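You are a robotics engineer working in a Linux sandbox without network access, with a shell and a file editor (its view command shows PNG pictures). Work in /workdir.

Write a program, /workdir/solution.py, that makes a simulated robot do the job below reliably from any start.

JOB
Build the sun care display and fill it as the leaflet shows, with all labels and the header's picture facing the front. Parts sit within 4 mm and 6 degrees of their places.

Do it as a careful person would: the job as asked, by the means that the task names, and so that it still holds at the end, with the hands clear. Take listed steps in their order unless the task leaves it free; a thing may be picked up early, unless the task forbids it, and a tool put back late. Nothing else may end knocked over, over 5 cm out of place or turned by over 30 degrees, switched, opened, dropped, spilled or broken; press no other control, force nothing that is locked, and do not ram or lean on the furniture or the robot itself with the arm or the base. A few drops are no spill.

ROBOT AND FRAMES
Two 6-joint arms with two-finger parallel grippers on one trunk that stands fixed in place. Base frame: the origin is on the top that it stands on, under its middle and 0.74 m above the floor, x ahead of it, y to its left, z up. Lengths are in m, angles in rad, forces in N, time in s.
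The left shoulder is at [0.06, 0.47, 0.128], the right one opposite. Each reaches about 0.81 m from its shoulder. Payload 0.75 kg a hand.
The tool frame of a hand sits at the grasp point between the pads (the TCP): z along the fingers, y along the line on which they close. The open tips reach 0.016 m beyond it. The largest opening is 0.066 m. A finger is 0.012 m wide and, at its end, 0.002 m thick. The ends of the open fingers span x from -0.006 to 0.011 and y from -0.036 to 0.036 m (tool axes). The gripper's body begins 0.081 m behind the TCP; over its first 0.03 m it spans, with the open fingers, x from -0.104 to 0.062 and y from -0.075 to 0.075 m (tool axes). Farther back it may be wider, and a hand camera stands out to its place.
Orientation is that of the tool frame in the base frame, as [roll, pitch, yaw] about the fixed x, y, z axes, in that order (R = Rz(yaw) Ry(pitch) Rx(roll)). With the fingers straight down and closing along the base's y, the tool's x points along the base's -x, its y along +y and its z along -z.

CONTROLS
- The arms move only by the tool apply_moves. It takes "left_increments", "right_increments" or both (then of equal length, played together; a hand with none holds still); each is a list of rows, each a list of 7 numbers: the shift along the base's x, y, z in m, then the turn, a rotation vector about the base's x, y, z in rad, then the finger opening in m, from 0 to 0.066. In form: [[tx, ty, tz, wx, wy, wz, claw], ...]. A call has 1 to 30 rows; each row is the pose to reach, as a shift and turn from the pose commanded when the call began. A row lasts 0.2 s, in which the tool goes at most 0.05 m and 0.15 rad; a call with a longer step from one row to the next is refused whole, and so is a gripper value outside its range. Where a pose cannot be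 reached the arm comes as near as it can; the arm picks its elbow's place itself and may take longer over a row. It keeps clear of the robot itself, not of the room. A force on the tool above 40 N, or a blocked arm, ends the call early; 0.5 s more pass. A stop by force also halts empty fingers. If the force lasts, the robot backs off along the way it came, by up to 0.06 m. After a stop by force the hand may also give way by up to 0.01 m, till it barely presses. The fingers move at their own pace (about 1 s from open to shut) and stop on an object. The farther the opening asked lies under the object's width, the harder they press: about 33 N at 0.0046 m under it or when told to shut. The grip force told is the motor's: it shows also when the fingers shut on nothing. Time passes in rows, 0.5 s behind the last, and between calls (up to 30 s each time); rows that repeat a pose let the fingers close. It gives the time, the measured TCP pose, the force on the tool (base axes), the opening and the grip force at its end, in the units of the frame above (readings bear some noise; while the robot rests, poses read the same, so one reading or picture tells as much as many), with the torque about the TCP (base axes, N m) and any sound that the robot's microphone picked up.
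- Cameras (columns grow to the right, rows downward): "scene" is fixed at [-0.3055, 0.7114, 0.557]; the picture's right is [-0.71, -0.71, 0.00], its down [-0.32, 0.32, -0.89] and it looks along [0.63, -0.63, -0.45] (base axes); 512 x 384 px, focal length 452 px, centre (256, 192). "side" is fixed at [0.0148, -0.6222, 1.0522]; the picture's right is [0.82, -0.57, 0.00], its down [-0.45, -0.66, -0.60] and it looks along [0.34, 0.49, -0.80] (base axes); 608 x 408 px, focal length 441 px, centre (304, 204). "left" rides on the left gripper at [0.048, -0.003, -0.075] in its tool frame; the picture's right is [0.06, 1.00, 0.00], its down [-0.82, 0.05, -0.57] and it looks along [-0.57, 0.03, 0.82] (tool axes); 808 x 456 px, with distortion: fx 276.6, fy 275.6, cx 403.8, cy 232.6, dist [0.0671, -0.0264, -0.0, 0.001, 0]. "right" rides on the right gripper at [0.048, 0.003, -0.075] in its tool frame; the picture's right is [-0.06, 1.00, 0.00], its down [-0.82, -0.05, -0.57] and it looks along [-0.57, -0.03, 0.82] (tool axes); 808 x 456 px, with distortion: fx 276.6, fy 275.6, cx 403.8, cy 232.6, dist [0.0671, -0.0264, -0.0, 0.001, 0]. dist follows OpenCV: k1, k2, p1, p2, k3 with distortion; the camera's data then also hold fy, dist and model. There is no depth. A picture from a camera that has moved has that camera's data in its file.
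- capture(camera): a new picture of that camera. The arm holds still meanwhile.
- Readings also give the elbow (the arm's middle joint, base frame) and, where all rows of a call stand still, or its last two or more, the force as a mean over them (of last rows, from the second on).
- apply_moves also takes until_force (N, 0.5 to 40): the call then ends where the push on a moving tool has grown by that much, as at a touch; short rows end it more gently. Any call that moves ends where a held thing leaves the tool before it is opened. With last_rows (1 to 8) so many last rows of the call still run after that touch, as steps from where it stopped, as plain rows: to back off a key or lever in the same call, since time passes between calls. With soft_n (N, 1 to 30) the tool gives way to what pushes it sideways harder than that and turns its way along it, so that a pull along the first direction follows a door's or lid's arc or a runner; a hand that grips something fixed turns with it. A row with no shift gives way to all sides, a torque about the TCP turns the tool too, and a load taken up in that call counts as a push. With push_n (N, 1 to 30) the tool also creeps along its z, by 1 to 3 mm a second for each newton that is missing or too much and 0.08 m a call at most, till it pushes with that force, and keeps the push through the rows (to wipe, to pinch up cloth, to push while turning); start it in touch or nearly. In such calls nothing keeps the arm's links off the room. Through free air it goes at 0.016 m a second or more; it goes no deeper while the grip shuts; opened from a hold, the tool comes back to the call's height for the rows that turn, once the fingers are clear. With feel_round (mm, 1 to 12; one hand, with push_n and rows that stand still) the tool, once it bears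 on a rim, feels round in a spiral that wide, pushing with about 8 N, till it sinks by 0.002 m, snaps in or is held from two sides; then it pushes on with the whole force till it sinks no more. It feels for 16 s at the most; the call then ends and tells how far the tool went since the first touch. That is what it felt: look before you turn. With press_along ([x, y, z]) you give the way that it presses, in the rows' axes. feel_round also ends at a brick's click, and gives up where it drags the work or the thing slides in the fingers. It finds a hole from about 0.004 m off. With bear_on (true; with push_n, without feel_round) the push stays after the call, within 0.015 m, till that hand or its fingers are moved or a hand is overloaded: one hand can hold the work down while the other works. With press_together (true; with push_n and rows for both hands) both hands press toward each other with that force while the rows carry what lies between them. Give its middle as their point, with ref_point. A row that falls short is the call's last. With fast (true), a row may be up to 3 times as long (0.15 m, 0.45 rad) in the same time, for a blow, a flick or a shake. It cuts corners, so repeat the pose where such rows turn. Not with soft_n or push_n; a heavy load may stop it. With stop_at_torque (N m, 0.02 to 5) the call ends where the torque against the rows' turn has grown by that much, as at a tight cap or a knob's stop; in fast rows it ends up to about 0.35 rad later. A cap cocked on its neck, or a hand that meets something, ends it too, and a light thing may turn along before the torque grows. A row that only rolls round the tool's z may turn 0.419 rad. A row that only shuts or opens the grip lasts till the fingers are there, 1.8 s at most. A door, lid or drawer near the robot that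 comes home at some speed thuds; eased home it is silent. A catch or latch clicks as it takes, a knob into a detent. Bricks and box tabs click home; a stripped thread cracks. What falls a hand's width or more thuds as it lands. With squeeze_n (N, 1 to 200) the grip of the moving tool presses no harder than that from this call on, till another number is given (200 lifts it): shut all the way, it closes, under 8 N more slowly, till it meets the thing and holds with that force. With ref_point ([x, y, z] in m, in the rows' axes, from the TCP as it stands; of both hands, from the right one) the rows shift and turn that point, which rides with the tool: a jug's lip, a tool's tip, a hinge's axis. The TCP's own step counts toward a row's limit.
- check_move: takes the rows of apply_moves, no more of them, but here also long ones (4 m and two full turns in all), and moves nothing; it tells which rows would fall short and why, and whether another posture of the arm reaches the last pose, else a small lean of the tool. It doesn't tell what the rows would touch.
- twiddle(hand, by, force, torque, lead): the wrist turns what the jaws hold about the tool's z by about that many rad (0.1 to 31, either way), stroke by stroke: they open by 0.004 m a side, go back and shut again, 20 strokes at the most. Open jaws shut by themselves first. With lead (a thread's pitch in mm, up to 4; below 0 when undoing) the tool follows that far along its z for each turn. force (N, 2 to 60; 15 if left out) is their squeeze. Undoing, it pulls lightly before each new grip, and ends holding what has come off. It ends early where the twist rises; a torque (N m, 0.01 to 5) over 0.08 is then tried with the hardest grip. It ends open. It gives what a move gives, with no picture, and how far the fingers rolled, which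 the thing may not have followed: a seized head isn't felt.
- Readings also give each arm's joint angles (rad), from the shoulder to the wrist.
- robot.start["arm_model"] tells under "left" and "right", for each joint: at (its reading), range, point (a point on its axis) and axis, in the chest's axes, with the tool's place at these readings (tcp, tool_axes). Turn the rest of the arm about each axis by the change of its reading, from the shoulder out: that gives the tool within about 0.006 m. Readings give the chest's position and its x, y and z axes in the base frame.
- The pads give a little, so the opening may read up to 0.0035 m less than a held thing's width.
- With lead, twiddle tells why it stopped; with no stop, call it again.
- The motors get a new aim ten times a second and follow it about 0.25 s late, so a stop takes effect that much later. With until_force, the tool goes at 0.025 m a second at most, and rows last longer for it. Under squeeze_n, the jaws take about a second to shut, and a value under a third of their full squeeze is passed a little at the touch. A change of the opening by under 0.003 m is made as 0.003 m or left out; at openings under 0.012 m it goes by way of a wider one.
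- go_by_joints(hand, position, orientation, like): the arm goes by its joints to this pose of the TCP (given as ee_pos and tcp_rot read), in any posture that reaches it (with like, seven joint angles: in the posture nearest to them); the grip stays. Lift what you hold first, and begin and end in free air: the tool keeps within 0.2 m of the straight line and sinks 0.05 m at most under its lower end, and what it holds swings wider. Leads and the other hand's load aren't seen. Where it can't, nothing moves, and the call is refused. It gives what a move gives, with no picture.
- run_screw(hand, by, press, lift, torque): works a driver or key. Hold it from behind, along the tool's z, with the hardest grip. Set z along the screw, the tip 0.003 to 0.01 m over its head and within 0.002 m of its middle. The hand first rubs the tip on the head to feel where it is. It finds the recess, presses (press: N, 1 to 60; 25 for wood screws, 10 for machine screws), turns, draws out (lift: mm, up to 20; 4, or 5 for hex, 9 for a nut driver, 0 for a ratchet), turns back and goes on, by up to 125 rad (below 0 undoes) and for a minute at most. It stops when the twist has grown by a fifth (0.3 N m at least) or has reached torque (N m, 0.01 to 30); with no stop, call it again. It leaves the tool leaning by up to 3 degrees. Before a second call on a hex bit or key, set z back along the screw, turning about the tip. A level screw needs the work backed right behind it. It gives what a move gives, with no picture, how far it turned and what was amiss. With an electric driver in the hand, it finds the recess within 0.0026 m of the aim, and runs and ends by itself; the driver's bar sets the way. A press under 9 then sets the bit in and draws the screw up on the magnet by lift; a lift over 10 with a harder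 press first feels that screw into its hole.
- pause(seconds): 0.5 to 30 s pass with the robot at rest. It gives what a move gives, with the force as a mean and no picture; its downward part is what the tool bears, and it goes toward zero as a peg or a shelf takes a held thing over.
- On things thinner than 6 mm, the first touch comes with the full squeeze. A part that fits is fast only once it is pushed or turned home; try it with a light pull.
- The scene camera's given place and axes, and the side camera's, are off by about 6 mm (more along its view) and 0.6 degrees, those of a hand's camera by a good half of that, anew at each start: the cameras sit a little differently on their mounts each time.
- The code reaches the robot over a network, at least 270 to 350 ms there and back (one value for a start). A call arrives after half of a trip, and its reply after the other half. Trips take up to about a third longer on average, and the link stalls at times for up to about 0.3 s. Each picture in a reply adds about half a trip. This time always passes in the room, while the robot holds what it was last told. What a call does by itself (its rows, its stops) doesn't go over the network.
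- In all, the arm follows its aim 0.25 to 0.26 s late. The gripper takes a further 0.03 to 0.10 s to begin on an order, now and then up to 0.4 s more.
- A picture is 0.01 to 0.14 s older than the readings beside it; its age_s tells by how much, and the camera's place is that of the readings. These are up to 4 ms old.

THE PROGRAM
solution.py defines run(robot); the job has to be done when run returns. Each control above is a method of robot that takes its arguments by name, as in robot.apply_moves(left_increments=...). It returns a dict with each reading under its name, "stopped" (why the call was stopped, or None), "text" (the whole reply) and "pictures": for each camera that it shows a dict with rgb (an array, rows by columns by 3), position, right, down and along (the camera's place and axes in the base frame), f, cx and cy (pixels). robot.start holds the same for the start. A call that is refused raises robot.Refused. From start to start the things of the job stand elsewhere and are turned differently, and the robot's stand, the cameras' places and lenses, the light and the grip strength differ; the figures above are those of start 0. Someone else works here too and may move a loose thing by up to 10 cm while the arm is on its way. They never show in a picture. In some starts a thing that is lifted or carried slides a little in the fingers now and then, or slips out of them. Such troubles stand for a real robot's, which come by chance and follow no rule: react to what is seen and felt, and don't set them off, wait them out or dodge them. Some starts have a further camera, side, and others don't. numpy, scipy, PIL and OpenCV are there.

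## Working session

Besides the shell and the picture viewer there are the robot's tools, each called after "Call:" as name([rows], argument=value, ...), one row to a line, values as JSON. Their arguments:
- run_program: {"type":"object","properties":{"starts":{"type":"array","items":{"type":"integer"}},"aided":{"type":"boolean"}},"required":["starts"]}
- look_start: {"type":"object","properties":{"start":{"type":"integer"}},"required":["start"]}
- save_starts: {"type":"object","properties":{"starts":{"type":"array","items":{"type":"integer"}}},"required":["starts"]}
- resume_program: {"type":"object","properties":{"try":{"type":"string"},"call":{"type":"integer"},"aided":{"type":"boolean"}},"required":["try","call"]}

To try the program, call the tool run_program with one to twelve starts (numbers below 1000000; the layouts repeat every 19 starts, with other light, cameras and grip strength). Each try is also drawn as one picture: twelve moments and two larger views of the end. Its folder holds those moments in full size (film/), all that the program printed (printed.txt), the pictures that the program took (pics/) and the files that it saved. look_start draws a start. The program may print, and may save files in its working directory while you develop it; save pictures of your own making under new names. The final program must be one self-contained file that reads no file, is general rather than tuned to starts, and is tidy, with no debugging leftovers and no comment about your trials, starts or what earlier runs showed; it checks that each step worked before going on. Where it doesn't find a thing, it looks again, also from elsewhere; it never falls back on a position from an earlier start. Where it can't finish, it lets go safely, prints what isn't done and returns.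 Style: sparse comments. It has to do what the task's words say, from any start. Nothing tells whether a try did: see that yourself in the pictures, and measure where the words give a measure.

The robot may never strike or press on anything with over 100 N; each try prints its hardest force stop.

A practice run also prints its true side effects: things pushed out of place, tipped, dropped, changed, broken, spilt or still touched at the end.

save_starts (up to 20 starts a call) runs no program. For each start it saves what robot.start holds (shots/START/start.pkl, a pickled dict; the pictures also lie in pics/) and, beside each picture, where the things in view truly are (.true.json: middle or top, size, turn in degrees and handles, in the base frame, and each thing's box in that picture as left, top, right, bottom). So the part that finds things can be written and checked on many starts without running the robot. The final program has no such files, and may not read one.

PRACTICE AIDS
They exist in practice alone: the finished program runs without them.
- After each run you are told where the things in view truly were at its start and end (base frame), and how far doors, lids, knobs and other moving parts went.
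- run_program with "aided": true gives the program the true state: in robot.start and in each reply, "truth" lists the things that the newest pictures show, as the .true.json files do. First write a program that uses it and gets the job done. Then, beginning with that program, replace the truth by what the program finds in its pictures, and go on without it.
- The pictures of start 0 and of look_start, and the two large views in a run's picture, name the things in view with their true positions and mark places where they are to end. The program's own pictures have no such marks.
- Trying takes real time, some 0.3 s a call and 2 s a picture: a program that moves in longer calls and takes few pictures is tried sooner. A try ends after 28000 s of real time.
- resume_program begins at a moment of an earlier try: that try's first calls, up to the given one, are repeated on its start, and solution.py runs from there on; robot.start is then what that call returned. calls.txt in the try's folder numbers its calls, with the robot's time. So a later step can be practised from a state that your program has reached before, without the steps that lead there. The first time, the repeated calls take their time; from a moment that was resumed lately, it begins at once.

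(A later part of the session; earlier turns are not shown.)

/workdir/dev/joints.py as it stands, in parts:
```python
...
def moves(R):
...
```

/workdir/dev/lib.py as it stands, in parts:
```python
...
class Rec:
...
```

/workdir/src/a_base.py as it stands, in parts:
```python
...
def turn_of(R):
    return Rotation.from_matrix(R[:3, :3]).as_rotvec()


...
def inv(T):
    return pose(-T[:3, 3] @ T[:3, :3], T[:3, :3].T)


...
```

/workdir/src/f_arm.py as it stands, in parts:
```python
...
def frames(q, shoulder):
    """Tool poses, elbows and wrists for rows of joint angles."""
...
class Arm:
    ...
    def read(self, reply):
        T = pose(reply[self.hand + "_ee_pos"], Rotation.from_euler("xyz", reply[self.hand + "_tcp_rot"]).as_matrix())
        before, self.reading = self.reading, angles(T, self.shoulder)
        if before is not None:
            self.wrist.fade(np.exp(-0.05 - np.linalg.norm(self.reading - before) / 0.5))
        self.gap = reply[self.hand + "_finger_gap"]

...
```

```bash
cd /workdir && cat > tmp/kp2.py <<'EOF'
exec(open('/workdir/dev/joints.py').read().split("if __name__")[0])
R=Rec('013_start4');o=moves(R)
rows=[]
for m in o[2:]:
    rep=R.rec[m['i']-1][2];q=m['q']
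    T=frames(q+np.vstack([np.zeros(6),np.eye(6)*1e-5]),m['sh'])[0]
    J=np.array([np.r_[(t[:3,3]-T[0][:3,3]),turn_of(t@inv(T[0]))]/1e-5 for t in T[1:]]).T
    tau=J.T@np.r_[rep['right_contact_force'],rep['right_moment']]
    rows.append(np.r_[m['aims'][-1]-q,tau])
rows=np.array(rows)
for j in range(6):
    p=np.polyfit(rows[:,j],rows[:,6+j],1);print(j,p,np.corrcoef(rows[:,j],rows[:,6+j])[0,1],'zero at',-p[1]/p[0]*1e3)
print(R.rec[50][2]['text'])
EOF
python3 tmp/kp2.py; sed -n 60,280p runs/012_start8/log.txt | cut -c1-170 | grep -v "PARK\|creep" | head -150
```

```text
0 [-43.39  -0.05] -0.2900524451241444 zero at -1.1175969341790888
1 [-39.4  -0.4] -0.6139488057360734 zero at -10.103255684716544
2 [-172.33   -1.04] -0.509560436187754 zero at -6.018283661428135
3 [-15.54   0.  ] -0.3319539146881555 zero at 0.24902932441630454
4 [-62.85   0.05] -0.43705069142645636 zero at 0.7227907092912936
5 [-0.67 -0.  ] -0.07064786152279935 zero at -4.050727554414833
t: 63.8
left_ee_pos: [0.3312, 0.1273, 0.2425]
left_tcp_rot: [3.131, -0.007, -3.141]
left_contact_force: [0.2, -0.8, -0.1]
left_moment: [0.07, -0.01, 0.01]
left_finger_gap: 0.066
left_grip_force: 0.0
left_joint angles: [0.902, 0.29, 0.0, 1.134, 0.0, 1.73, 0.901]
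left_elbow: [0.1491, 0.3581, 0.3988]
right_ee_pos: [0.3248, -0.1978, 0.1483]
right_tcp_rot: [-3.133, 0.164, -2.63]
right_contact_force: [0.3, 1.3, 2.1]
right_moment: [-0.14, 0.08, 0.0]
right_finger_gap: 0.066
right_grip_force: 0.1
right_joint angles: [0.831, 0.005, 0.0, 1.845, -0.066, 1.14, 0.342]
right_elbow: [0.1009, -0.4252, 0.4279]
right joints allow a turn about the tool's z of: [2.618, -3.316]
chest position: [0.0, -0.0, 0.128]
chest axes: [[1.0, 0.0, 0.0], [0.0, 1.0, 0.0], [0.0, 0.0, 1.0]]
  39  109.5   go L [329 461 109] q[0.38 -0.09 2.22 -0.60 1.32 2.19] miss[1.0 1.6 -3.3]
  40  109.5   #17L part holder True n120 s1.00 u1.8 d[-0.5 -1.4 -1.5 -0.3 0.5 0.1] err[3.3 -0.4 0.0] -0.3d lean 0.0/0
  40  109.5   #17L support True n95 s0.71 u0.8 d[0.2 0.0 -0.1 0.0 0.3 0.1] err[2.9 -0.2 -0.6] -0.2d lean 0.1/0
  41  112.2   line L [328.7 446.7 84.7] miss[-1.0 -1.3 -0.0][0.0 0.1 0.0] F[1 1 3] gap 66.0 
  43  115.7   line L [328.9 434.5 57.3] miss[0.2 -0.2 -0.8][0.0 0.0 -0.1] F[2 2 3] gap 66.0 
  44  115.7   #18L support True n76 s0.74 u0.4 d[0.4 0.2 0.5 -0.1 -0.1 -0.0] err[3.2 0.1 -0.6] -0.2d lean 0.1/0
  48  121.5   jaw L 0.0 -> 55.0 22.6N 
  49  124.1   line L [328.3 435.5 91.3] miss[0.1 -0.6 -0.1][-0.2 -0.1 -0.2] F[-0 -1 -6] gap 55.0 
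  50  124.1   #19L support True n110 s0.86 u0.5 d[-0.3 -0.1 0.2 -1.2 0.3 -0.6] err[3.4 -0.1 0.5] 0.2d lean 1.3/0
  50  124.1  INSERT L support 
  52  133.6   go L [367 -135 92] q[-1.02 0.96 0.60 -0.33 1.07 0.63] miss[0.6 1.2 1.3]
  53  133.6   #20L plinth True n149 s0.99 u0.6 d[0.0 -0.4 0.6 -0.2 -0.1 0.0] err[3.1 -0.1 1.0] 0.0d lean 0.0/0
  53  133.6   #20L support True n116 s0.91 u0.1 d[-0.1 0.1 -0.1 0.0 0.1 -0.0] err[3.0 0.0 -0.0] -0.1d lean 0.3/1
  54  139.3   go R [341 -238 272] q[0.63 -0.09 1.54 0.13 1.53 -0.64] miss[1.8 -1.2 -1.8]
  55  139.3   #21R plinth True n393 s0.98 u0.2 d[0.1 0.6 0.6 0.1 0.0 -0.1] err[3.1 -0.2 1.0] -0.0d lean 0.0/0
  55  139.3   #21R support True n92 s0.63 u0.9 d[0.1 -0.3 -0.8 0.5 -0.0 0.1] err[2.7 0.6 -1.4] -0.1d lean 0.6/1
  56  142.1   line L [365.9 -135.9 81.7] miss[0.7 1.0 -3.0][0.3 0.4 0.1] F[10 -18 0] gap 55.0 
  59  144.8   #22L plinth True n153 s0.99 u0.8 d[0.3 -0.3 0.0 -0.2 -0.1 -0.1] err[3.1 -0.0 1.0] -0.1d lean 0.0/0
  59  144.8   #22L support True n115 s0.90 u0.6 d[-0.0 0.3 0.4 -0.2 0.0 -0.0] err[2.7 0.1 -0.2] 0.0d lean 0.7/1
  60  144.8   #23R plinth True n395 s0.99 u6.6 d[1.7 -1.6 -1.5 -0.1 -0.1 0.0] err[3.1 -0.1 1.0] -0.0d lean 0.0/0
  60  144.8   #23R support True n108 s0.70 u2.7 d[-0.8 0.1 -1.6 0.6 -0.0 0.0] err[2.1 -0.4 -0.8] -0.1d lean 0.5/1
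  63  150.3   FEED L  0.014
  66  160.4    wiggle L  at[0.3 -2.0 3.1 -1.0 -0.1 -0.2] F[-4 4 -4] 
  68  168.9    wiggle L  at[1.2 -2.6 7.3 -1.3 -0.3 -0.2] F[1 -1 -2] 
  70  177.4    wiggle L  at[0.5 0.8 2.7 -0.5 -0.5 0.1] F[9 -15 1] 
  72  185.9    wiggle L  at[2.4 -1.6 10.9 -1.3 -0.6 0.0] F[3 -7 1] 
  74  194.4    wiggle L  at[0.8 -1.4 8.9 -1.2 -0.6 -0.4] F[5 -9 1] 
  75  196.2   line L [365.8 -136.1 81.9] miss[-0.3 -0.0 1.8][-0.2 -0.1 -0.3] F[-9 15 -2] gap 55.0 
  77  197.4   #24L plinth True n138 s0.99 u0.3 d[0.0 0.1 0.3 -0.1 -0.0 0.0] err[3.0 -0.1 1.0] -0.1d lean 0.0/0
  77  197.4   #24L support True n91 s0.71 u0.7 d[0.1 0.5 0.5 0.1 -0.1 0.0] err[2.8 0.1 -0.2] -0.1d lean 0.2/1
  78  197.4   #25R plinth True n380 s0.99 u6.0 d[2.2 -0.1 0.6 0.1 0.0 -0.0] err[2.8 -0.4 1.0] -0.1d lean 0.0/0
  78  197.4   #25R support True n115 s0.77 u3.2 d[-0.1 0.0 -1.2 1.1 -0.1 0.1] err[2.3 -0.9 -0.8] -0.1d lean 1.0/1
  83  205.5   FEED L  0.014
  86  215.7    wiggle L  at[-0.7 1.8 -8.9 2.4 0.4 0.1] F[-2 6 1] 
  89  218.9   #26R plinth True n326 s0.94 u3.9 d[1.7 -0.5 0.6 0.0 0.0 0.0] err[2.5 -0.6 1.0] -0.1d lean 0.0/0
  89  218.9   #26R support True n88 s0.81 u2.5 d[-0.6 0.2 -1.7 1.0 0.1 -0.2] err[1.8 -1.8 -2.3] -0.1d lean 2.3/2
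  89  218.9   LET_GO L plinth 0.014
  90  221.6    jaw L 67.0 -> 66.0 0.1N 
  91  224.4    line L [364.5 -114.5 113.8] miss[0.4 -0.4 -1.0][0.1 0.3 -0.5] F[7 -13 0] gap 66.0 
  92  225.5    jaw L 66.0 -> 66.0 0.2N 
  93  225.5   #27R plinth True n543 s0.99 u2.4 d[1.3 -0.3 0.4 0.0 0.0 -0.0] err[2.5 -0.7 1.0] -0.2d lean 0.0/0
  93  225.5   #27R support True n115 s0.88 u1.4 d[0.2 1.2 1.1 0.3 0.0 -0.9] err[2.0 -1.6 -1.9] -1.0d lean 2.0/0
  94  225.5   #28L plinth True n125 s0.97 u0.8 d[0.1 -0.6 -0.8 -0.1 0.1 0.1] err[2.5 -0.7 1.0] -0.1d lean 0.0/0
  94  225.5   #28L support True n89 s0.67 u2.7 d[0.8 0.1 0.3 -0.3 -0.1 0.6] err[2.2 -1.6 -1.5] -0.5d lean 2.2/0
  94  225.5  seated support True [0.1 0.5 -1.1 2.2 0.1 -0.4]
  94  225.5 CHECKPOINT support
  94  225.5 INSTALL support
  94  225.5  INSPECT support
  95  231.6    go R [292 -553 370] q[-0.35 -0.35 1.45 0.00 1.90 0.00] miss[-2.1 2.4 1.6]
  96  236.4   go L [330 381 166] q[-0.32 -0.23 2.03 -0.01 1.33 0.66] miss[0.1 0.8 0.6]
  97  236.4   #29L part holder True n112 s0.98 u1.0 d[0.5 -0.6 0.8 0.1 0.1 -0.1] err[2.9 -0.4 0.0] -0.6d lean 0.0/0
  97  236.4   #29L support True n100 s0.90 u2.8 d[0.6 -1.6 -0.3 -1.7 -0.3 0.4] err[3.0 -0.8 -0.6] -0.3d lean 1.4/0
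  97  236.4  plan L w6 spot[0 0 46] z[0.00 0.00 -1.00] x[1.00 0.00 0.00] 
  97  236.4  PICK L support 
  98  242.4   go L [326 372 120] q[-0.33 -0.19 2.14 -0.02 1.17 2.81] miss[-0.0 -1.2 -0.5]
  99  242.4   #30L part holder True n111 s0.72 u0.8 d[0.4 -0.5 0.7 -0.1 -0.1 -0.0] err[2.3 -0.3 0.0] -0.6d lean 0.0/0
  99  242.4   #30L support True n66 s0.81 u9.8 d[0.6 1.0 -0.2 1.3 0.7 -0.7] err[3.9 -0.7 -1.1] -1.0d lean 0.6/0
 100  245.4   line L [327.3 372.5 90.4] miss[0.2 0.1 -1.0][0.0 -0.0 -0.2] F[1 1 3] gap 19.7 
 101  247.6   line L [327.1 372.4 60.4] miss[0.0 0.0 1.2][0.1 0.1 -0.1] F[2 0 4] gap 19.7 
 102  247.6   #31L support True n69 s0.85 u0.4 d[0.1 -0.1 0.4 0.0 0.0 0.1] err[3.9 -0.7 -1.0] -0.9d lean 0.6/0
 103  249.9   jaw L 0.0 -> 4.8 26.3N 
 104  252.5   line L [326.7 373.2 93.0] miss[0.9 1.6 2.3][-0.2 -0.6 -0.2] F[-2 -0 -4] gap 4.8 
 105  252.5   #32L support True n60 s0.95 u0.1 d[0.4 0.1 -0.3 -0.1 -0.2 0.2] err[4.3 -1.3 -1.1] -0.4d lean 0.5/1
 105  252.5  INSERT L support 
 106  258.5   go L [362 98 95] q[-0.89 0.48 1.35 -0.01 1.32 2.26] miss[-0.2 1.2 2.6]
 107  258.5   #33L plinth True n237 s0.99 u1.5 d[0.8 0.2 0.7 -0.3 -0.2 -0.1] err[2.9 -1.1 1.0] -0.3d lean 0.0/0
 107  258.5   #33L support True n57 s0.93 u0.2 d[0.1 -0.1 0.0 -0.1 -0.0 -0.1] err[3.9 -1.4 -0.3] -0.1d lean 0.1/0
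 108  264.9   go R [298 -39 234] q[1.05 0.09 1.55 0.03 0.93 -0.05] miss[-1.8 -1.1 2.7]
 109  264.9   #34R plinth True n322 s1.00 u0.2 d[-0.1 -0.1 0.2 0.0 -0.0 0.1] err[3.0 -1.1 1.0] -0.3d lean 0.0/0
 109  264.9   #34R support True n89 s0.66 u1.5 d[-0.4 1.1 -0.1 0.1 0.1 0.2] err[3.7 -2.2 2.1] 0.0d lean 0.2/0
 110  267.6   line L [363.2 96.7 83.4] miss[0.9 -0.0 0.4][-0.3 -0.1 -0.3] F[2 -2 3] gap 4.8 
 111  267.6   #35L plinth True n206 s0.98 u1.6 d[0.1 -0.3 -0.5 -0.3 -0.0 0.0] err[3.2 -1.2 1.0] -0.3d lean 0.1/0
 111  267.6   #35L support True n58 s0.94 u0.2 d[0.2 -0.1 -0.3 -0.0 -0.2 -0.1] err[4.0 -1.4 -0.1] -0.7d lean 0.4/1
 112  267.6   #36R plinth True n308 s1.00 u1.2 d[0.4 0.3 0.8 0.0 0.0 -0.1] err[3.3 -1.3 1.0] -0.3d lean 0.1/0
 112  267.6   #36R support True n96 s0.73 u0.8 d[0.7 0.4 -0.2 0.1 -0.2 0.1] err[4.4 -1.4 -0.0] -0.6d lean 0.6/1
 117  275.4   FEED L  0.014
 120  285.4    wiggle L  at[1.6 -1.0 2.0 -0.5 -1.5 0.2] F[-3 2 -3] 
 122  294.0    wiggle L  at[-1.0 0.3 1.4 -0.3 -1.2 0.0] F[6 -8 1] 
 124  302.5    wiggle L  at[0.2 -1.1 3.1 -0.6 -1.5 -0.2] F[1 -1 -1] 
 126  311.0    wiggle L  at[1.7 -2.0 5.6 -0.7 -1.8 -0.1] F[-4 5 -4] 
 128  319.5    wiggle L  at[2.2 -0.9 5.6 -0.9 -1.7 0.2] F[5 -5 2] 
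 129  321.3   line L [363.1 96.5 83.7] miss[1.2 -1.9 0.1][-0.1 -0.0 0.0] F[-7 7 -2] gap 4.8 
 132  323.8   #37L plinth True n181 s0.96 u1.0 d[-0.0 -0.6 -0.5 -0.3 0.0 0.0] err[3.3 -1.4 1.0] -0.3d lean 0.1/0
 132  323.8   #37L support True n53 s0.87 u0.5 d[-0.4 -0.0 -0.1 0.0 0.2 -0.2] err[4.0 -1.9 -0.3] -0.5d lean 0.9/1
 133  323.8   #38R plinth False n290 s0.94 u35.9 d[0.7 1.4 4.6 0.4 0.5 -0.2] err[3.3 -1.4 1.0] -0.3d lean 0.1/0
 133  323.8   #38R support True n81 s0.62 u5.3 d[1.8 -0.9 -0.6 -0.1 -0.2 -0.0] err[5.1 -2.1 -0.9] -0.5d lean 0.5/1
 135  327.9   FEED L  0.014
 138  338.0    wiggle L  at[-0.7 0.7 -6.6 0.9 0.7 -0.1] F[-1 3 -2] 
 142  342.8   #39R plinth False n260 s0.91 u42.8 d[0.4 1.4 5.0 0.4 0.5 -0.2] err[3.3 -1.3 1.0] -0.2d lean 0.1/0
 142  342.8   #39R support True n49 s0.66 u1.2 d[1.1 0.2 -0.7 -0.0 -0.2 0.2] err[5.6 -2.1 -0.7] -0.5d lean 1.3/2
 142  342.8   LET_GO L plinth 0.014
 143  345.5    jaw L 16.8 -> 16.8 0.1N 
 144  348.3    line L [364.4 93.8 125.6] miss[-0.4 -0.2 1.0][0.0 -0.0 -0.6] F[-1 2 -4] gap 16.8 
 145  349.9    jaw L 66.0 -> 65.8 0.1N 
 146  349.9   #40R plinth False n246 s0.85 u43.6 d[0.4 1.4 5.0 0.4 0.6 -0.3] err[3.2 -1.2 1.0] -0.2d lean 0.1/0
 146  349.9   #40R support True n106 s0.66 u6.4 d[1.6 1.2 1.9 -3.1 -0.1 -0.2] err[6.3 0.2 0.2] -0.7d lean 3.1/0
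 147  349.9   #41L plinth True n431 s0.96 u0.7 d[0.1 0.8 -0.3 0.0 0.0 0.1] err[3.3 -1.3 1.0] -0.2d lean 0.1/0
 147  349.9   #41L support True n81 s0.88 u10.8 d[-0.3 -0.5 2.0 2.8 -1.1 0.5] err[5.4 -1.8 2.6] -0.2d lean 0.2/0
 147  349.9  seated support False [1.7 -0.5 3.1 -0.2 -0.2 0.1]
 147  349.9 CHECKPOINT shelf
 147  349.9 INSTALL shelf
 147  349.9  INSPECT shelf
 149  360.9    go L [293 557 370] q[0.35 -0.35 1.45 0.00 1.90 0.00] miss[-0.6 1.6 1.3]
 150  365.9   go R [172 -293 165] q[1.09 -0.47 2.23 -0.07 1.41 1.97] miss[2.9 1.0 -0.7]
 151  365.9   #42R shelf True n350 s0.99 u0.4 d[1.3 -2.1 0.0 -0.2 -0.1 -0.4] err[2.5 -0.5 0.0] -0.4d lean 0.0/0
 151  365.9  plan R w56 spot[0 0 11] z[0.12 0.00 -0.99] x[-0.99 0.00 -0.12] 
 151  365.9  PICK R shelf 
 152  370.0   go R [197 -318 78] q[0.92 -0.32 2.43 -0.09 1.12 2.47] miss[1.9 1.3 -0.1]
 153  370.0   #43R shelf True n254 s1.00 u0.6 d[-0.6 0.5 0.8 -0.0 -0.1 0.0] err[2.7 0.1 0.0] -0.4d lean 0.0/0
 154  372.7   line R [195.7 -321.6 48.2] miss[-0.2 -1.6 -0.7][-0.0 0.0 -0.3] F[0 -0 4] gap 66.0 
 156  376.1   line R [195.8 -324.1 18.3] miss[-1.5 0.8 0.1][0.0 0.1 -0.0] F[-1 1 3] gap 66.0 
 157  376.1   #44R shelf True n246 s0.99 u2.1 d[0.4 0.6 0.8 -0.0 0.1 -0.1] err[3.1 -0.4 0.1] -0.4d lean 0.0/0
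 160  381.1   jaw R 0.0 -> 55.4 25.0N 
 161  383.3   line R [196.4 -324.8 38.9] miss[-0.9 0.2 -0.4][0.2 -0.1 -0.3] F[1 0 -8] gap 55.4 
 162  383.3   #45R shelf True n231 s0.98 u0.1 d[0.3 -0.2 -0.2 -0.5 -0.0 -0.3] err[2.4 -0.4 -0.5] -0.7d lean 0.2/0
 162  383.3  INSERT R shelf 
 164  394.8   go R [364 -18 116] q[0.94 0.64 0.99 0.08 1.42 -0.64] miss[-2.4 1.3 0.3]
 165  394.8   #46R plinth True n78 s1.00 u0.4 d[-0.6 0.2 -0.5 0.1 0.1 0.2] err[3.6 -0.9 1.0] -0.0d lean 0.1/0
 165  394.8   #46R shelf True n227 s0.96 u0.3 d[-0.1 0.2 -0.1 -0.1 -0.0 -0.1] err[2.9 -1.4 0.6] -0.1d lean 0.1/0
 166  401.1   go L [353 180 212] q[-0.52 -0.09 1.89 -0.69 1.02 1.25] miss[0.4 -0.0 -0.3]
 167  401.1   #47L plinth True n321 s0.94 u1.5 d[-1.7 -0.3 -1.1 0.0 0.2 0.1] err[3.3 -0.5 1.0] 0.1d lean 0.1/0
 167  401.1   #47L shelf True n367 s0.96 u3.2 d[0.2 -0.0 -1.9 0.2 0.3 0.1] err[3.6 -0.7 1.1] -0.0d lean 0.4/0
 168  403.8   line R [366.5 -18.8 107.8] miss[-0.3 0.8 0.7][-0.1 -0.0 0.1] F[-0 1 2] gap 55.4 
 170  405.0   #48R plinth True n95 s1.00 u0.3 d[0.1 -0.4 -0.1 -0.0 0.0 -0.1] err[3.1 -0.8 1.0] -0.0d lean 0.1/0
 170  405.0   #48R shelf True n227 s0.96 u0.9 d[-0.2 0.0 0.7 -0.1 -0.3 -0.1] err[2.5 -1.3 -0.9] 0.1d lean 0.3/0
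 171  405.0   #49L plinth True n307 s0.94 u10.1 d[-1.1 -1.4 -1.0 -0.0 0.2 -0.0] err[2.7 -0.8 1.0] -0.1d lean 0.1/0
 171  405.0   #49L shelf True n367 s0.96 u2.4 d[0.2 0.6 -1.0 0.0 0.2 0.2] err[2.1 -1.1 -0.5] 0.3d lean 0.1/0
 174  410.2   FEED R  0.017
 177  420.5    wiggle R  at[0.3 -0.3 1.3 -0.3 -1.3 -0.2] F[9 13 -0] 
 179  428.9    wiggle R  at[1.2 -2.6 6.4 -0.8 -1.7 -0.2] F[-2 -3 -6] 
 181  437.4    wiggle R  at[1.2 -2.4 6.3 -0.9 -1.9 -0.1] F[4 4 -4] 
 183  445.9    wiggle R  at[1.7 0.7 8.5 -0.7 -1.7 -0.1] F[4 7 -0] 
 185  454.3    wiggle R  at[0.8 -1.5 9.3 -0.8 -2.0 -0.2] F[-0 -3 -4] 
 186  456.2   line R [366.1 -18.8 107.7] miss[1.2 -1.3 0.1][0.0 -0.3 -0.1] F[-8 -11 -4] gap 55.4 
 189  458.6   #50R plinth True n127 s0.99 u1.6 d[-0.5 1.1 -0.1 0.2 0.2 -0.2] err[2.9 -0.8 1.0] -0.1d lean 0.1/0
 189  458.6   #50R shelf True n228 s0.96 u0.8 d[-0.2 -0.1 0.6 -0.1 -0.1 -0.1] err[2.2 -1.6 -0.0] -0.3d lean 0.4/0
 190  458.6   #51L plinth False n288 s0.90 u20.2 d[-0.9 -2.4 -1.0 -0.1 0.1 -0.2] err[2.8 -0.8 1.0] -0.1d lean 0.1/0
 190  458.6   #51L shelf True n360 s0.97 u11.5 d[0.5 2.0 -1.1 -0.0 0.1 0.0] err[1.4 -1.1 -1.0] -0.1d lean 0.3/0
 191  461.6   FEED R  0.017
 194  471.7    wiggle R  at[-1.3 1.0 -12.3 0.4 1.3 -0.2] F[4 4 2] 
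 197  475.0   #52L plinth True n289 s0.84 u14.7 d[-0.8 -2.1 -0.8 -0.1 0.1 -0.2] err[3.0 -1.2 1.0] -0.2d lean 0.1/0
 197  475.0   #52L shelf True n344 s0.96 u1.6 d[1.2 0.6 0.9 0.0 -0.1 -0.1] err[1.6 -0.9 -0.8] -0.0d lean 0.6/0
 197  475.0   LET_GO R plinth 0.017
 198  476.9    jaw R 67.4 -> 66.0 0.1N 
 199  479.8    line R [366.2 -22.5 138.7] miss[2.4 -0.1 -2.1][-0.1 -0.0 0.1] F[0 -0 -5] gap 66.0 
 200  480.8    jaw R 66.0 -> 66.0 0.2N 
 201  480.8   #53L plinth True n310 s0.84 u7.6 d[-0.6 -1.5 -0.4 -0.0 0.1 -0.0] err[3.0 -1.3 1.0] -0.3d lean 0.1/0
 201  480.8   #53L shelf True n360 s0.98 u1.8 d[-0.9 0.2 1.0 0.3 -0.3 0.0] err[1.7 -0.2 0.2] -0.0d lean 0.5/0
 202  480.8   #54R plinth True n254 s0.99 u1.7 d[-0.1 -1.0 -1.1 -0.1 -0.1 0.1] err[2.9 -1.4 1.0] -0.3d lean 0.1/0
 202  480.8   #54R shelf True n223 s0.99 u8.3 d[-1.8 -1.2 -0.3 0.1 0.2 -0.2] err[2.0 -1.5 -0.4] -0.0d lean 0.4/0
```

```bash
cd /workdir && cat > tmp/idle.py <<'EOF'
exec(open('/workdir/dev/joints.py').read().split("if __name__")[0])
R=Rec('012_start8')
for i in range(106,147):
    n,k,m=R.rec[i]
    if n=='capture':
        p=list(m['pictures'].values())[0]; print(i+1,n,k,list(m.keys())[:6],np.array(p['position'])*1e3); continue
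    print(i+1,n,[x[:5] for x in k],m['t'],'R',m['right_joint angles'],m['right_ee_pos'])
o=moves(R)
for m in o:
    if 112<=m['i']<=132:
        f=lambda v:' '.join(f'{x*1e3:6.1f}' for x in v)
        print(m['i'],m['h'][0],f"{len(m['aims']):2d}",'da',f(m['aims'][-1]-m['a0']),'| aim-q',f(m['aims'][-1]-m['q']),'| dq',f(m['q']-m['q0']))
EOF
python3 tmp/idle.py
```

```text
107 capture {'camera': 'left'} ['stopped', 'text', 'taken', 'truth', 'pictures'] [408.8 102.1 171.4]
108 apply_moves ['right'] 264.9 R [1.047, 0.087, 0.0, 1.548, 0.051, 0.956, -0.098] [0.2972, -0.0419, 0.2321]
109 capture {'camera': 'right'} ['stopped', 'text', 'taken', 'truth', 'pictures'] [ 260.1 -112.   270.7]
110 apply_moves ['left_'] 267.6 R [1.049, 0.089, 0.0, 1.55, 0.051, 0.955, -0.096] [0.2967, -0.0416, 0.2312]
111 capture {'camera': 'left'} ['stopped', 'text', 'taken', 'truth', 'pictures'] [410.4  99.9 160.7]
112 capture {'camera': 'right'} ['stopped', 'text', 'taken', 'truth', 'pictures'] [ 259.9 -111.4  270.1]
113 apply_moves ['left_'] 270.4 R [1.049, 0.089, 0.0, 1.55, 0.049, 0.955, -0.096] [0.2966, -0.0417, 0.2307]
114 apply_moves ['left_'] 271.6 R [1.049, 0.089, 0.0, 1.55, 0.049, 0.955, -0.096] [0.2966, -0.0416, 0.2305]
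115 apply_moves ['left_'] 272.9 R [1.051, 0.091, 0.0, 1.55, 0.049, 0.953, -0.096] [0.2965, -0.0415, 0.2303]
116 apply_moves ['left_'] 274.1 R [1.051, 0.091, 0.0, 1.55, 0.049, 0.953, -0.096] [0.2966, -0.0412, 0.2301]
117 apply_moves ['left_'] 275.4 R [1.051, 0.091, 0.0, 1.55, 0.049, 0.953, -0.096] [0.2965, -0.0412, 0.2299]
118 apply_moves ['left_'] 277.0 R [1.051, 0.091, 0.0, 1.552, 0.051, 0.951, -0.096] [0.2965, -0.0407, 0.2298]
119 apply_moves ['left_'] 278.6 R [1.051, 0.091, 0.0, 1.552, 0.051, 0.951, -0.096] [0.2965, -0.0406, 0.2296]
120 apply_moves ['left_'] 285.4 R [1.051, 0.093, 0.0, 1.553, 0.051, 0.949, -0.096] [0.2967, -0.0407, 0.2284]
121 apply_moves ['left_'] 287.0 R [1.051, 0.093, 0.0, 1.553, 0.051, 0.949, -0.096] [0.2967, -0.0407, 0.2282]
122 apply_moves ['left_'] 294.0 R [1.051, 0.094, 0.0, 1.555, 0.052, 0.948, -0.096] [0.2965, -0.0405, 0.2275]
123 apply_moves ['left_'] 295.7 R [1.051, 0.094, 0.0, 1.555, 0.052, 0.948, -0.096] [0.2966, -0.0404, 0.2274]
124 apply_moves ['left_'] 302.5 R [1.051, 0.094, 0.0, 1.555, 0.052, 0.948, -0.096] [0.2965, -0.0404, 0.2268]
125 apply_moves ['left_'] 304.1 R [1.051, 0.094, 0.0, 1.555, 0.052, 0.948, -0.096] [0.2965, -0.0404, 0.2268]
126 apply_moves ['left_'] 311.0 R [1.051, 0.096, 0.0, 1.555, 0.052, 0.946, -0.096] [0.2965, -0.0402, 0.2265]
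127 apply_moves ['left_'] 312.7 R [1.051, 0.096, 0.0, 1.555, 0.052, 0.946, -0.096] [0.2965, -0.0402, 0.2264]
128 apply_moves ['left_'] 319.5 R [1.051, 0.096, 0.0, 1.555, 0.052, 0.946, -0.096] [0.2965, -0.0399, 0.226]
129 apply_moves ['left_'] 321.3 R [1.051, 0.096, 0.0, 1.555, 0.052, 0.946, -0.096] [0.2966, -0.0399, 0.226]
130 apply_moves ['left_'] 322.6 R [1.051, 0.098, 0.0, 1.555, 0.052, 0.946, -0.096] [0.2966, -0.0399, 0.2259]
131 apply_moves ['left_'] 323.8 R [1.051, 0.098, 0.0, 1.555, 0.052, 0.946, -0.096] [0.2966, -0.0399, 0.2259]
132 capture {'camera': 'left'} ['stopped', 'text', 'taken', 'truth', 'pictures'] [411.2  99.2 158.4]
133 capture {'camera': 'right'} ['stopped', 'text', 'taken', 'truth', 'pictures'] [ 260.  -110.   265.2]
134 apply_moves ['left_'] 326.7 R [1.051, 0.098, 0.0, 1.555, 0.052, 0.946, -0.096] [0.2966, -0.0399, 0.2258]
135 apply_moves ['left_'] 327.9 R [1.051, 0.098, 0.0, 1.555, 0.052, 0.946, -0.096] [0.2966, -0.0399, 0.2257]
136 apply_moves ['left_'] 329.5 R [1.051, 0.098, 0.0, 1.555, 0.052, 0.946, -0.096] [0.2966, -0.0398, 0.2257]
137 apply_moves ['left_'] 331.1 R [1.051, 0.098, 0.0, 1.555, 0.052, 0.946, -0.096] [0.2966, -0.0398, 0.2256]
138 apply_moves ['left_'] 338.0 R [1.051, 0.098, 0.0, 1.555, 0.052, 0.946, -0.096] [0.2968, -0.0397, 0.2256]
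139 apply_moves ['left_'] 339.6 R [1.051, 0.098, 0.0, 1.555, 0.052, 0.946, -0.096] [0.2968, -0.0397, 0.2256]
140 apply_moves ['left_'] 341.2 R [1.051, 0.098, 0.0, 1.555, 0.052, 0.946, -0.096] [0.2968, -0.0396, 0.2256]
141 apply_moves ['left_'] 342.8 R [1.051, 0.098, 0.0, 1.555, 0.052, 0.946, -0.096] [0.2968, -0.0396, 0.2255]
142 capture {'camera': 'right'} ['stopped', 'text', 'taken', 'truth', 'pictures'] [ 260.1 -109.8  264.8]
143 apply_moves ['left_'] 345.5 R [1.051, 0.098, 0.0, 1.555, 0.052, 0.946, -0.096] [0.2968, -0.0396, 0.2255]
144 apply_moves ['left_'] 348.3 R [1.051, 0.098, 0.0, 1.555, 0.052, 0.946, -0.096] [0.2968, -0.0396, 0.2254]
145 apply_moves ['left_'] 349.9 R [1.051, 0.098, 0.0, 1.555, 0.052, 0.946, -0.096] [0.2968, -0.0396, 0.2254]
146 capture {'camera': 'right'} ['stopped', 'text', 'taken', 'truth', 'pictures'] [ 260.1 -109.7  264.7]
147 capture {'camera': 'left'} ['stopped', 'text', 'taken', 'truth', 'pictures'] [411.8  94.6 203.5]
113 l  2 da   -2.6    3.8    2.7   -0.0    0.0  -14.1 | aim-q   -6.0   -2.7   -3.7   -0.2    1.3   -8.5 | dq   -0.5    4.6    3.2    3.0   -1.0   -8.4
114 l  2 da   -3.5    0.0    0.0   -0.0    0.0   -1.9 | aim-q   -5.5   -5.2   -3.4    0.2    0.6   -6.6 | dq   -3.9    2.5   -0.4   -0.4    0.7   -3.8
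115 l  2 da    0.0  -40.1   -0.0    1.2    0.0    0.0 | aim-q   -1.7  -40.9   -7.2    0.9    5.6   -2.4 | dq   -3.9   -4.4    3.8    0.5   -5.0   -4.1
116 l  2 da    0.0   -0.0   -0.0    8.5    0.0   -1.1 | aim-q   -1.9  -42.0   -5.4    2.7    5.0   -1.9 | dq    0.2    1.1   -1.7    6.6    0.6   -1.6
117 l  2 da    0.0   -2.4    2.0    1.5    0.0   -0.0 | aim-q   -2.1  -41.6   -5.2    4.7    6.2   -2.2 | dq    0.2   -2.8    1.8   -0.5   -1.2    0.3
118 l  4 da   -0.0    0.0   23.0    0.0  -30.4    0.0 | aim-q   -1.5  -40.7   12.2    4.1  -13.9   -0.3 | dq   -0.5   -0.9    5.6    0.6  -10.3   -1.9
119 l  4 da    0.0   -0.0    0.0    0.0    0.0   -0.0 | aim-q   -1.8  -40.0    5.8    5.0  -10.2   -0.7 | dq    0.3   -0.7    6.4   -0.9   -3.7    0.4
120 l 30 da    4.7   -0.0  -19.9   -4.0    7.1    0.0 | aim-q    1.3  -34.9  -17.5   -1.6    6.2   -0.5 | dq    1.6   -5.2    3.4    2.6   -9.3   -0.3
121 l  4 da   -0.0    0.0   -0.0    0.0    0.0   -0.0 | aim-q    0.4  -35.6  -13.5   -1.1    5.1   -1.6 | dq    0.9    0.7   -4.0   -0.5    1.1    1.1
122 l 30 da   -4.7    0.0   19.9   -0.0   -7.1    0.0 | aim-q   -2.0  -31.1   -5.9    0.4   -1.8   -3.6 | dq   -2.3   -4.5   12.3   -1.5   -0.2    2.0
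123 l  4 da    0.0    0.0    5.4   -0.0   -7.5    0.0 | aim-q   -1.8  -30.6   -3.5    1.3   -1.1   -2.5 | dq   -0.2   -0.5    2.9   -0.9   -8.1   -1.0
124 l 30 da   -0.0   -0.0   -0.0    0.0   -0.0   -0.0 | aim-q   -1.8  -29.4    2.5   -0.3   -6.9   -6.2 | dq   -0.0   -1.2   -6.0    1.6    5.8    3.7
125 l  4 da    0.0    0.0    0.0    0.0   -0.0    0.0 | aim-q   -1.0  -28.7    1.7   -1.9   -5.5   -4.9 | dq   -0.8   -0.7    0.8    1.6   -1.4   -1.3
126 l 30 da    4.7    0.0  -19.9    4.0    7.1   -0.0 | aim-q    3.7  -27.6  -12.0   -0.5   -1.0   -2.3 | dq   -0.0   -1.1   -6.2    2.6    2.6   -2.6
127 l  4 da    0.0   -0.0    0.0    0.0    0.0    0.0 | aim-q    4.0  -27.1  -10.9   -1.5   -0.7   -1.8 | dq   -0.3   -0.5   -1.2    0.9   -0.3   -0.5
128 l 30 da   -4.7   -0.0   19.9   -4.0   -7.1    6.2 | aim-q   -5.5  -25.7    4.8   -0.2   -6.6    3.1 | dq    4.7   -1.4    4.2   -5.3   -1.2    1.2
129 l  5 da   11.2   42.8  -58.5  -14.8   55.0   14.2 | aim-q    1.6   -8.8  -11.6   -1.1    3.2    5.7 | dq    4.1   25.9  -42.0  -13.9   45.3   11.7
130 l  2 da    0.7    2.1    0.0    0.0    8.0    0.7 | aim-q    0.5   -6.9  -11.1   -0.3   10.1    4.4 | dq    1.8    0.1   -0.5   -0.7    1.0    2.0
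131 l  2 da    0.0    2.3   -0.0   -1.3    7.5    0.0 | aim-q    0.5   -8.6   -8.5   -0.9    2.7    3.9 | dq    0.0    4.0   -2.6   -0.7   14.8    0.5
```

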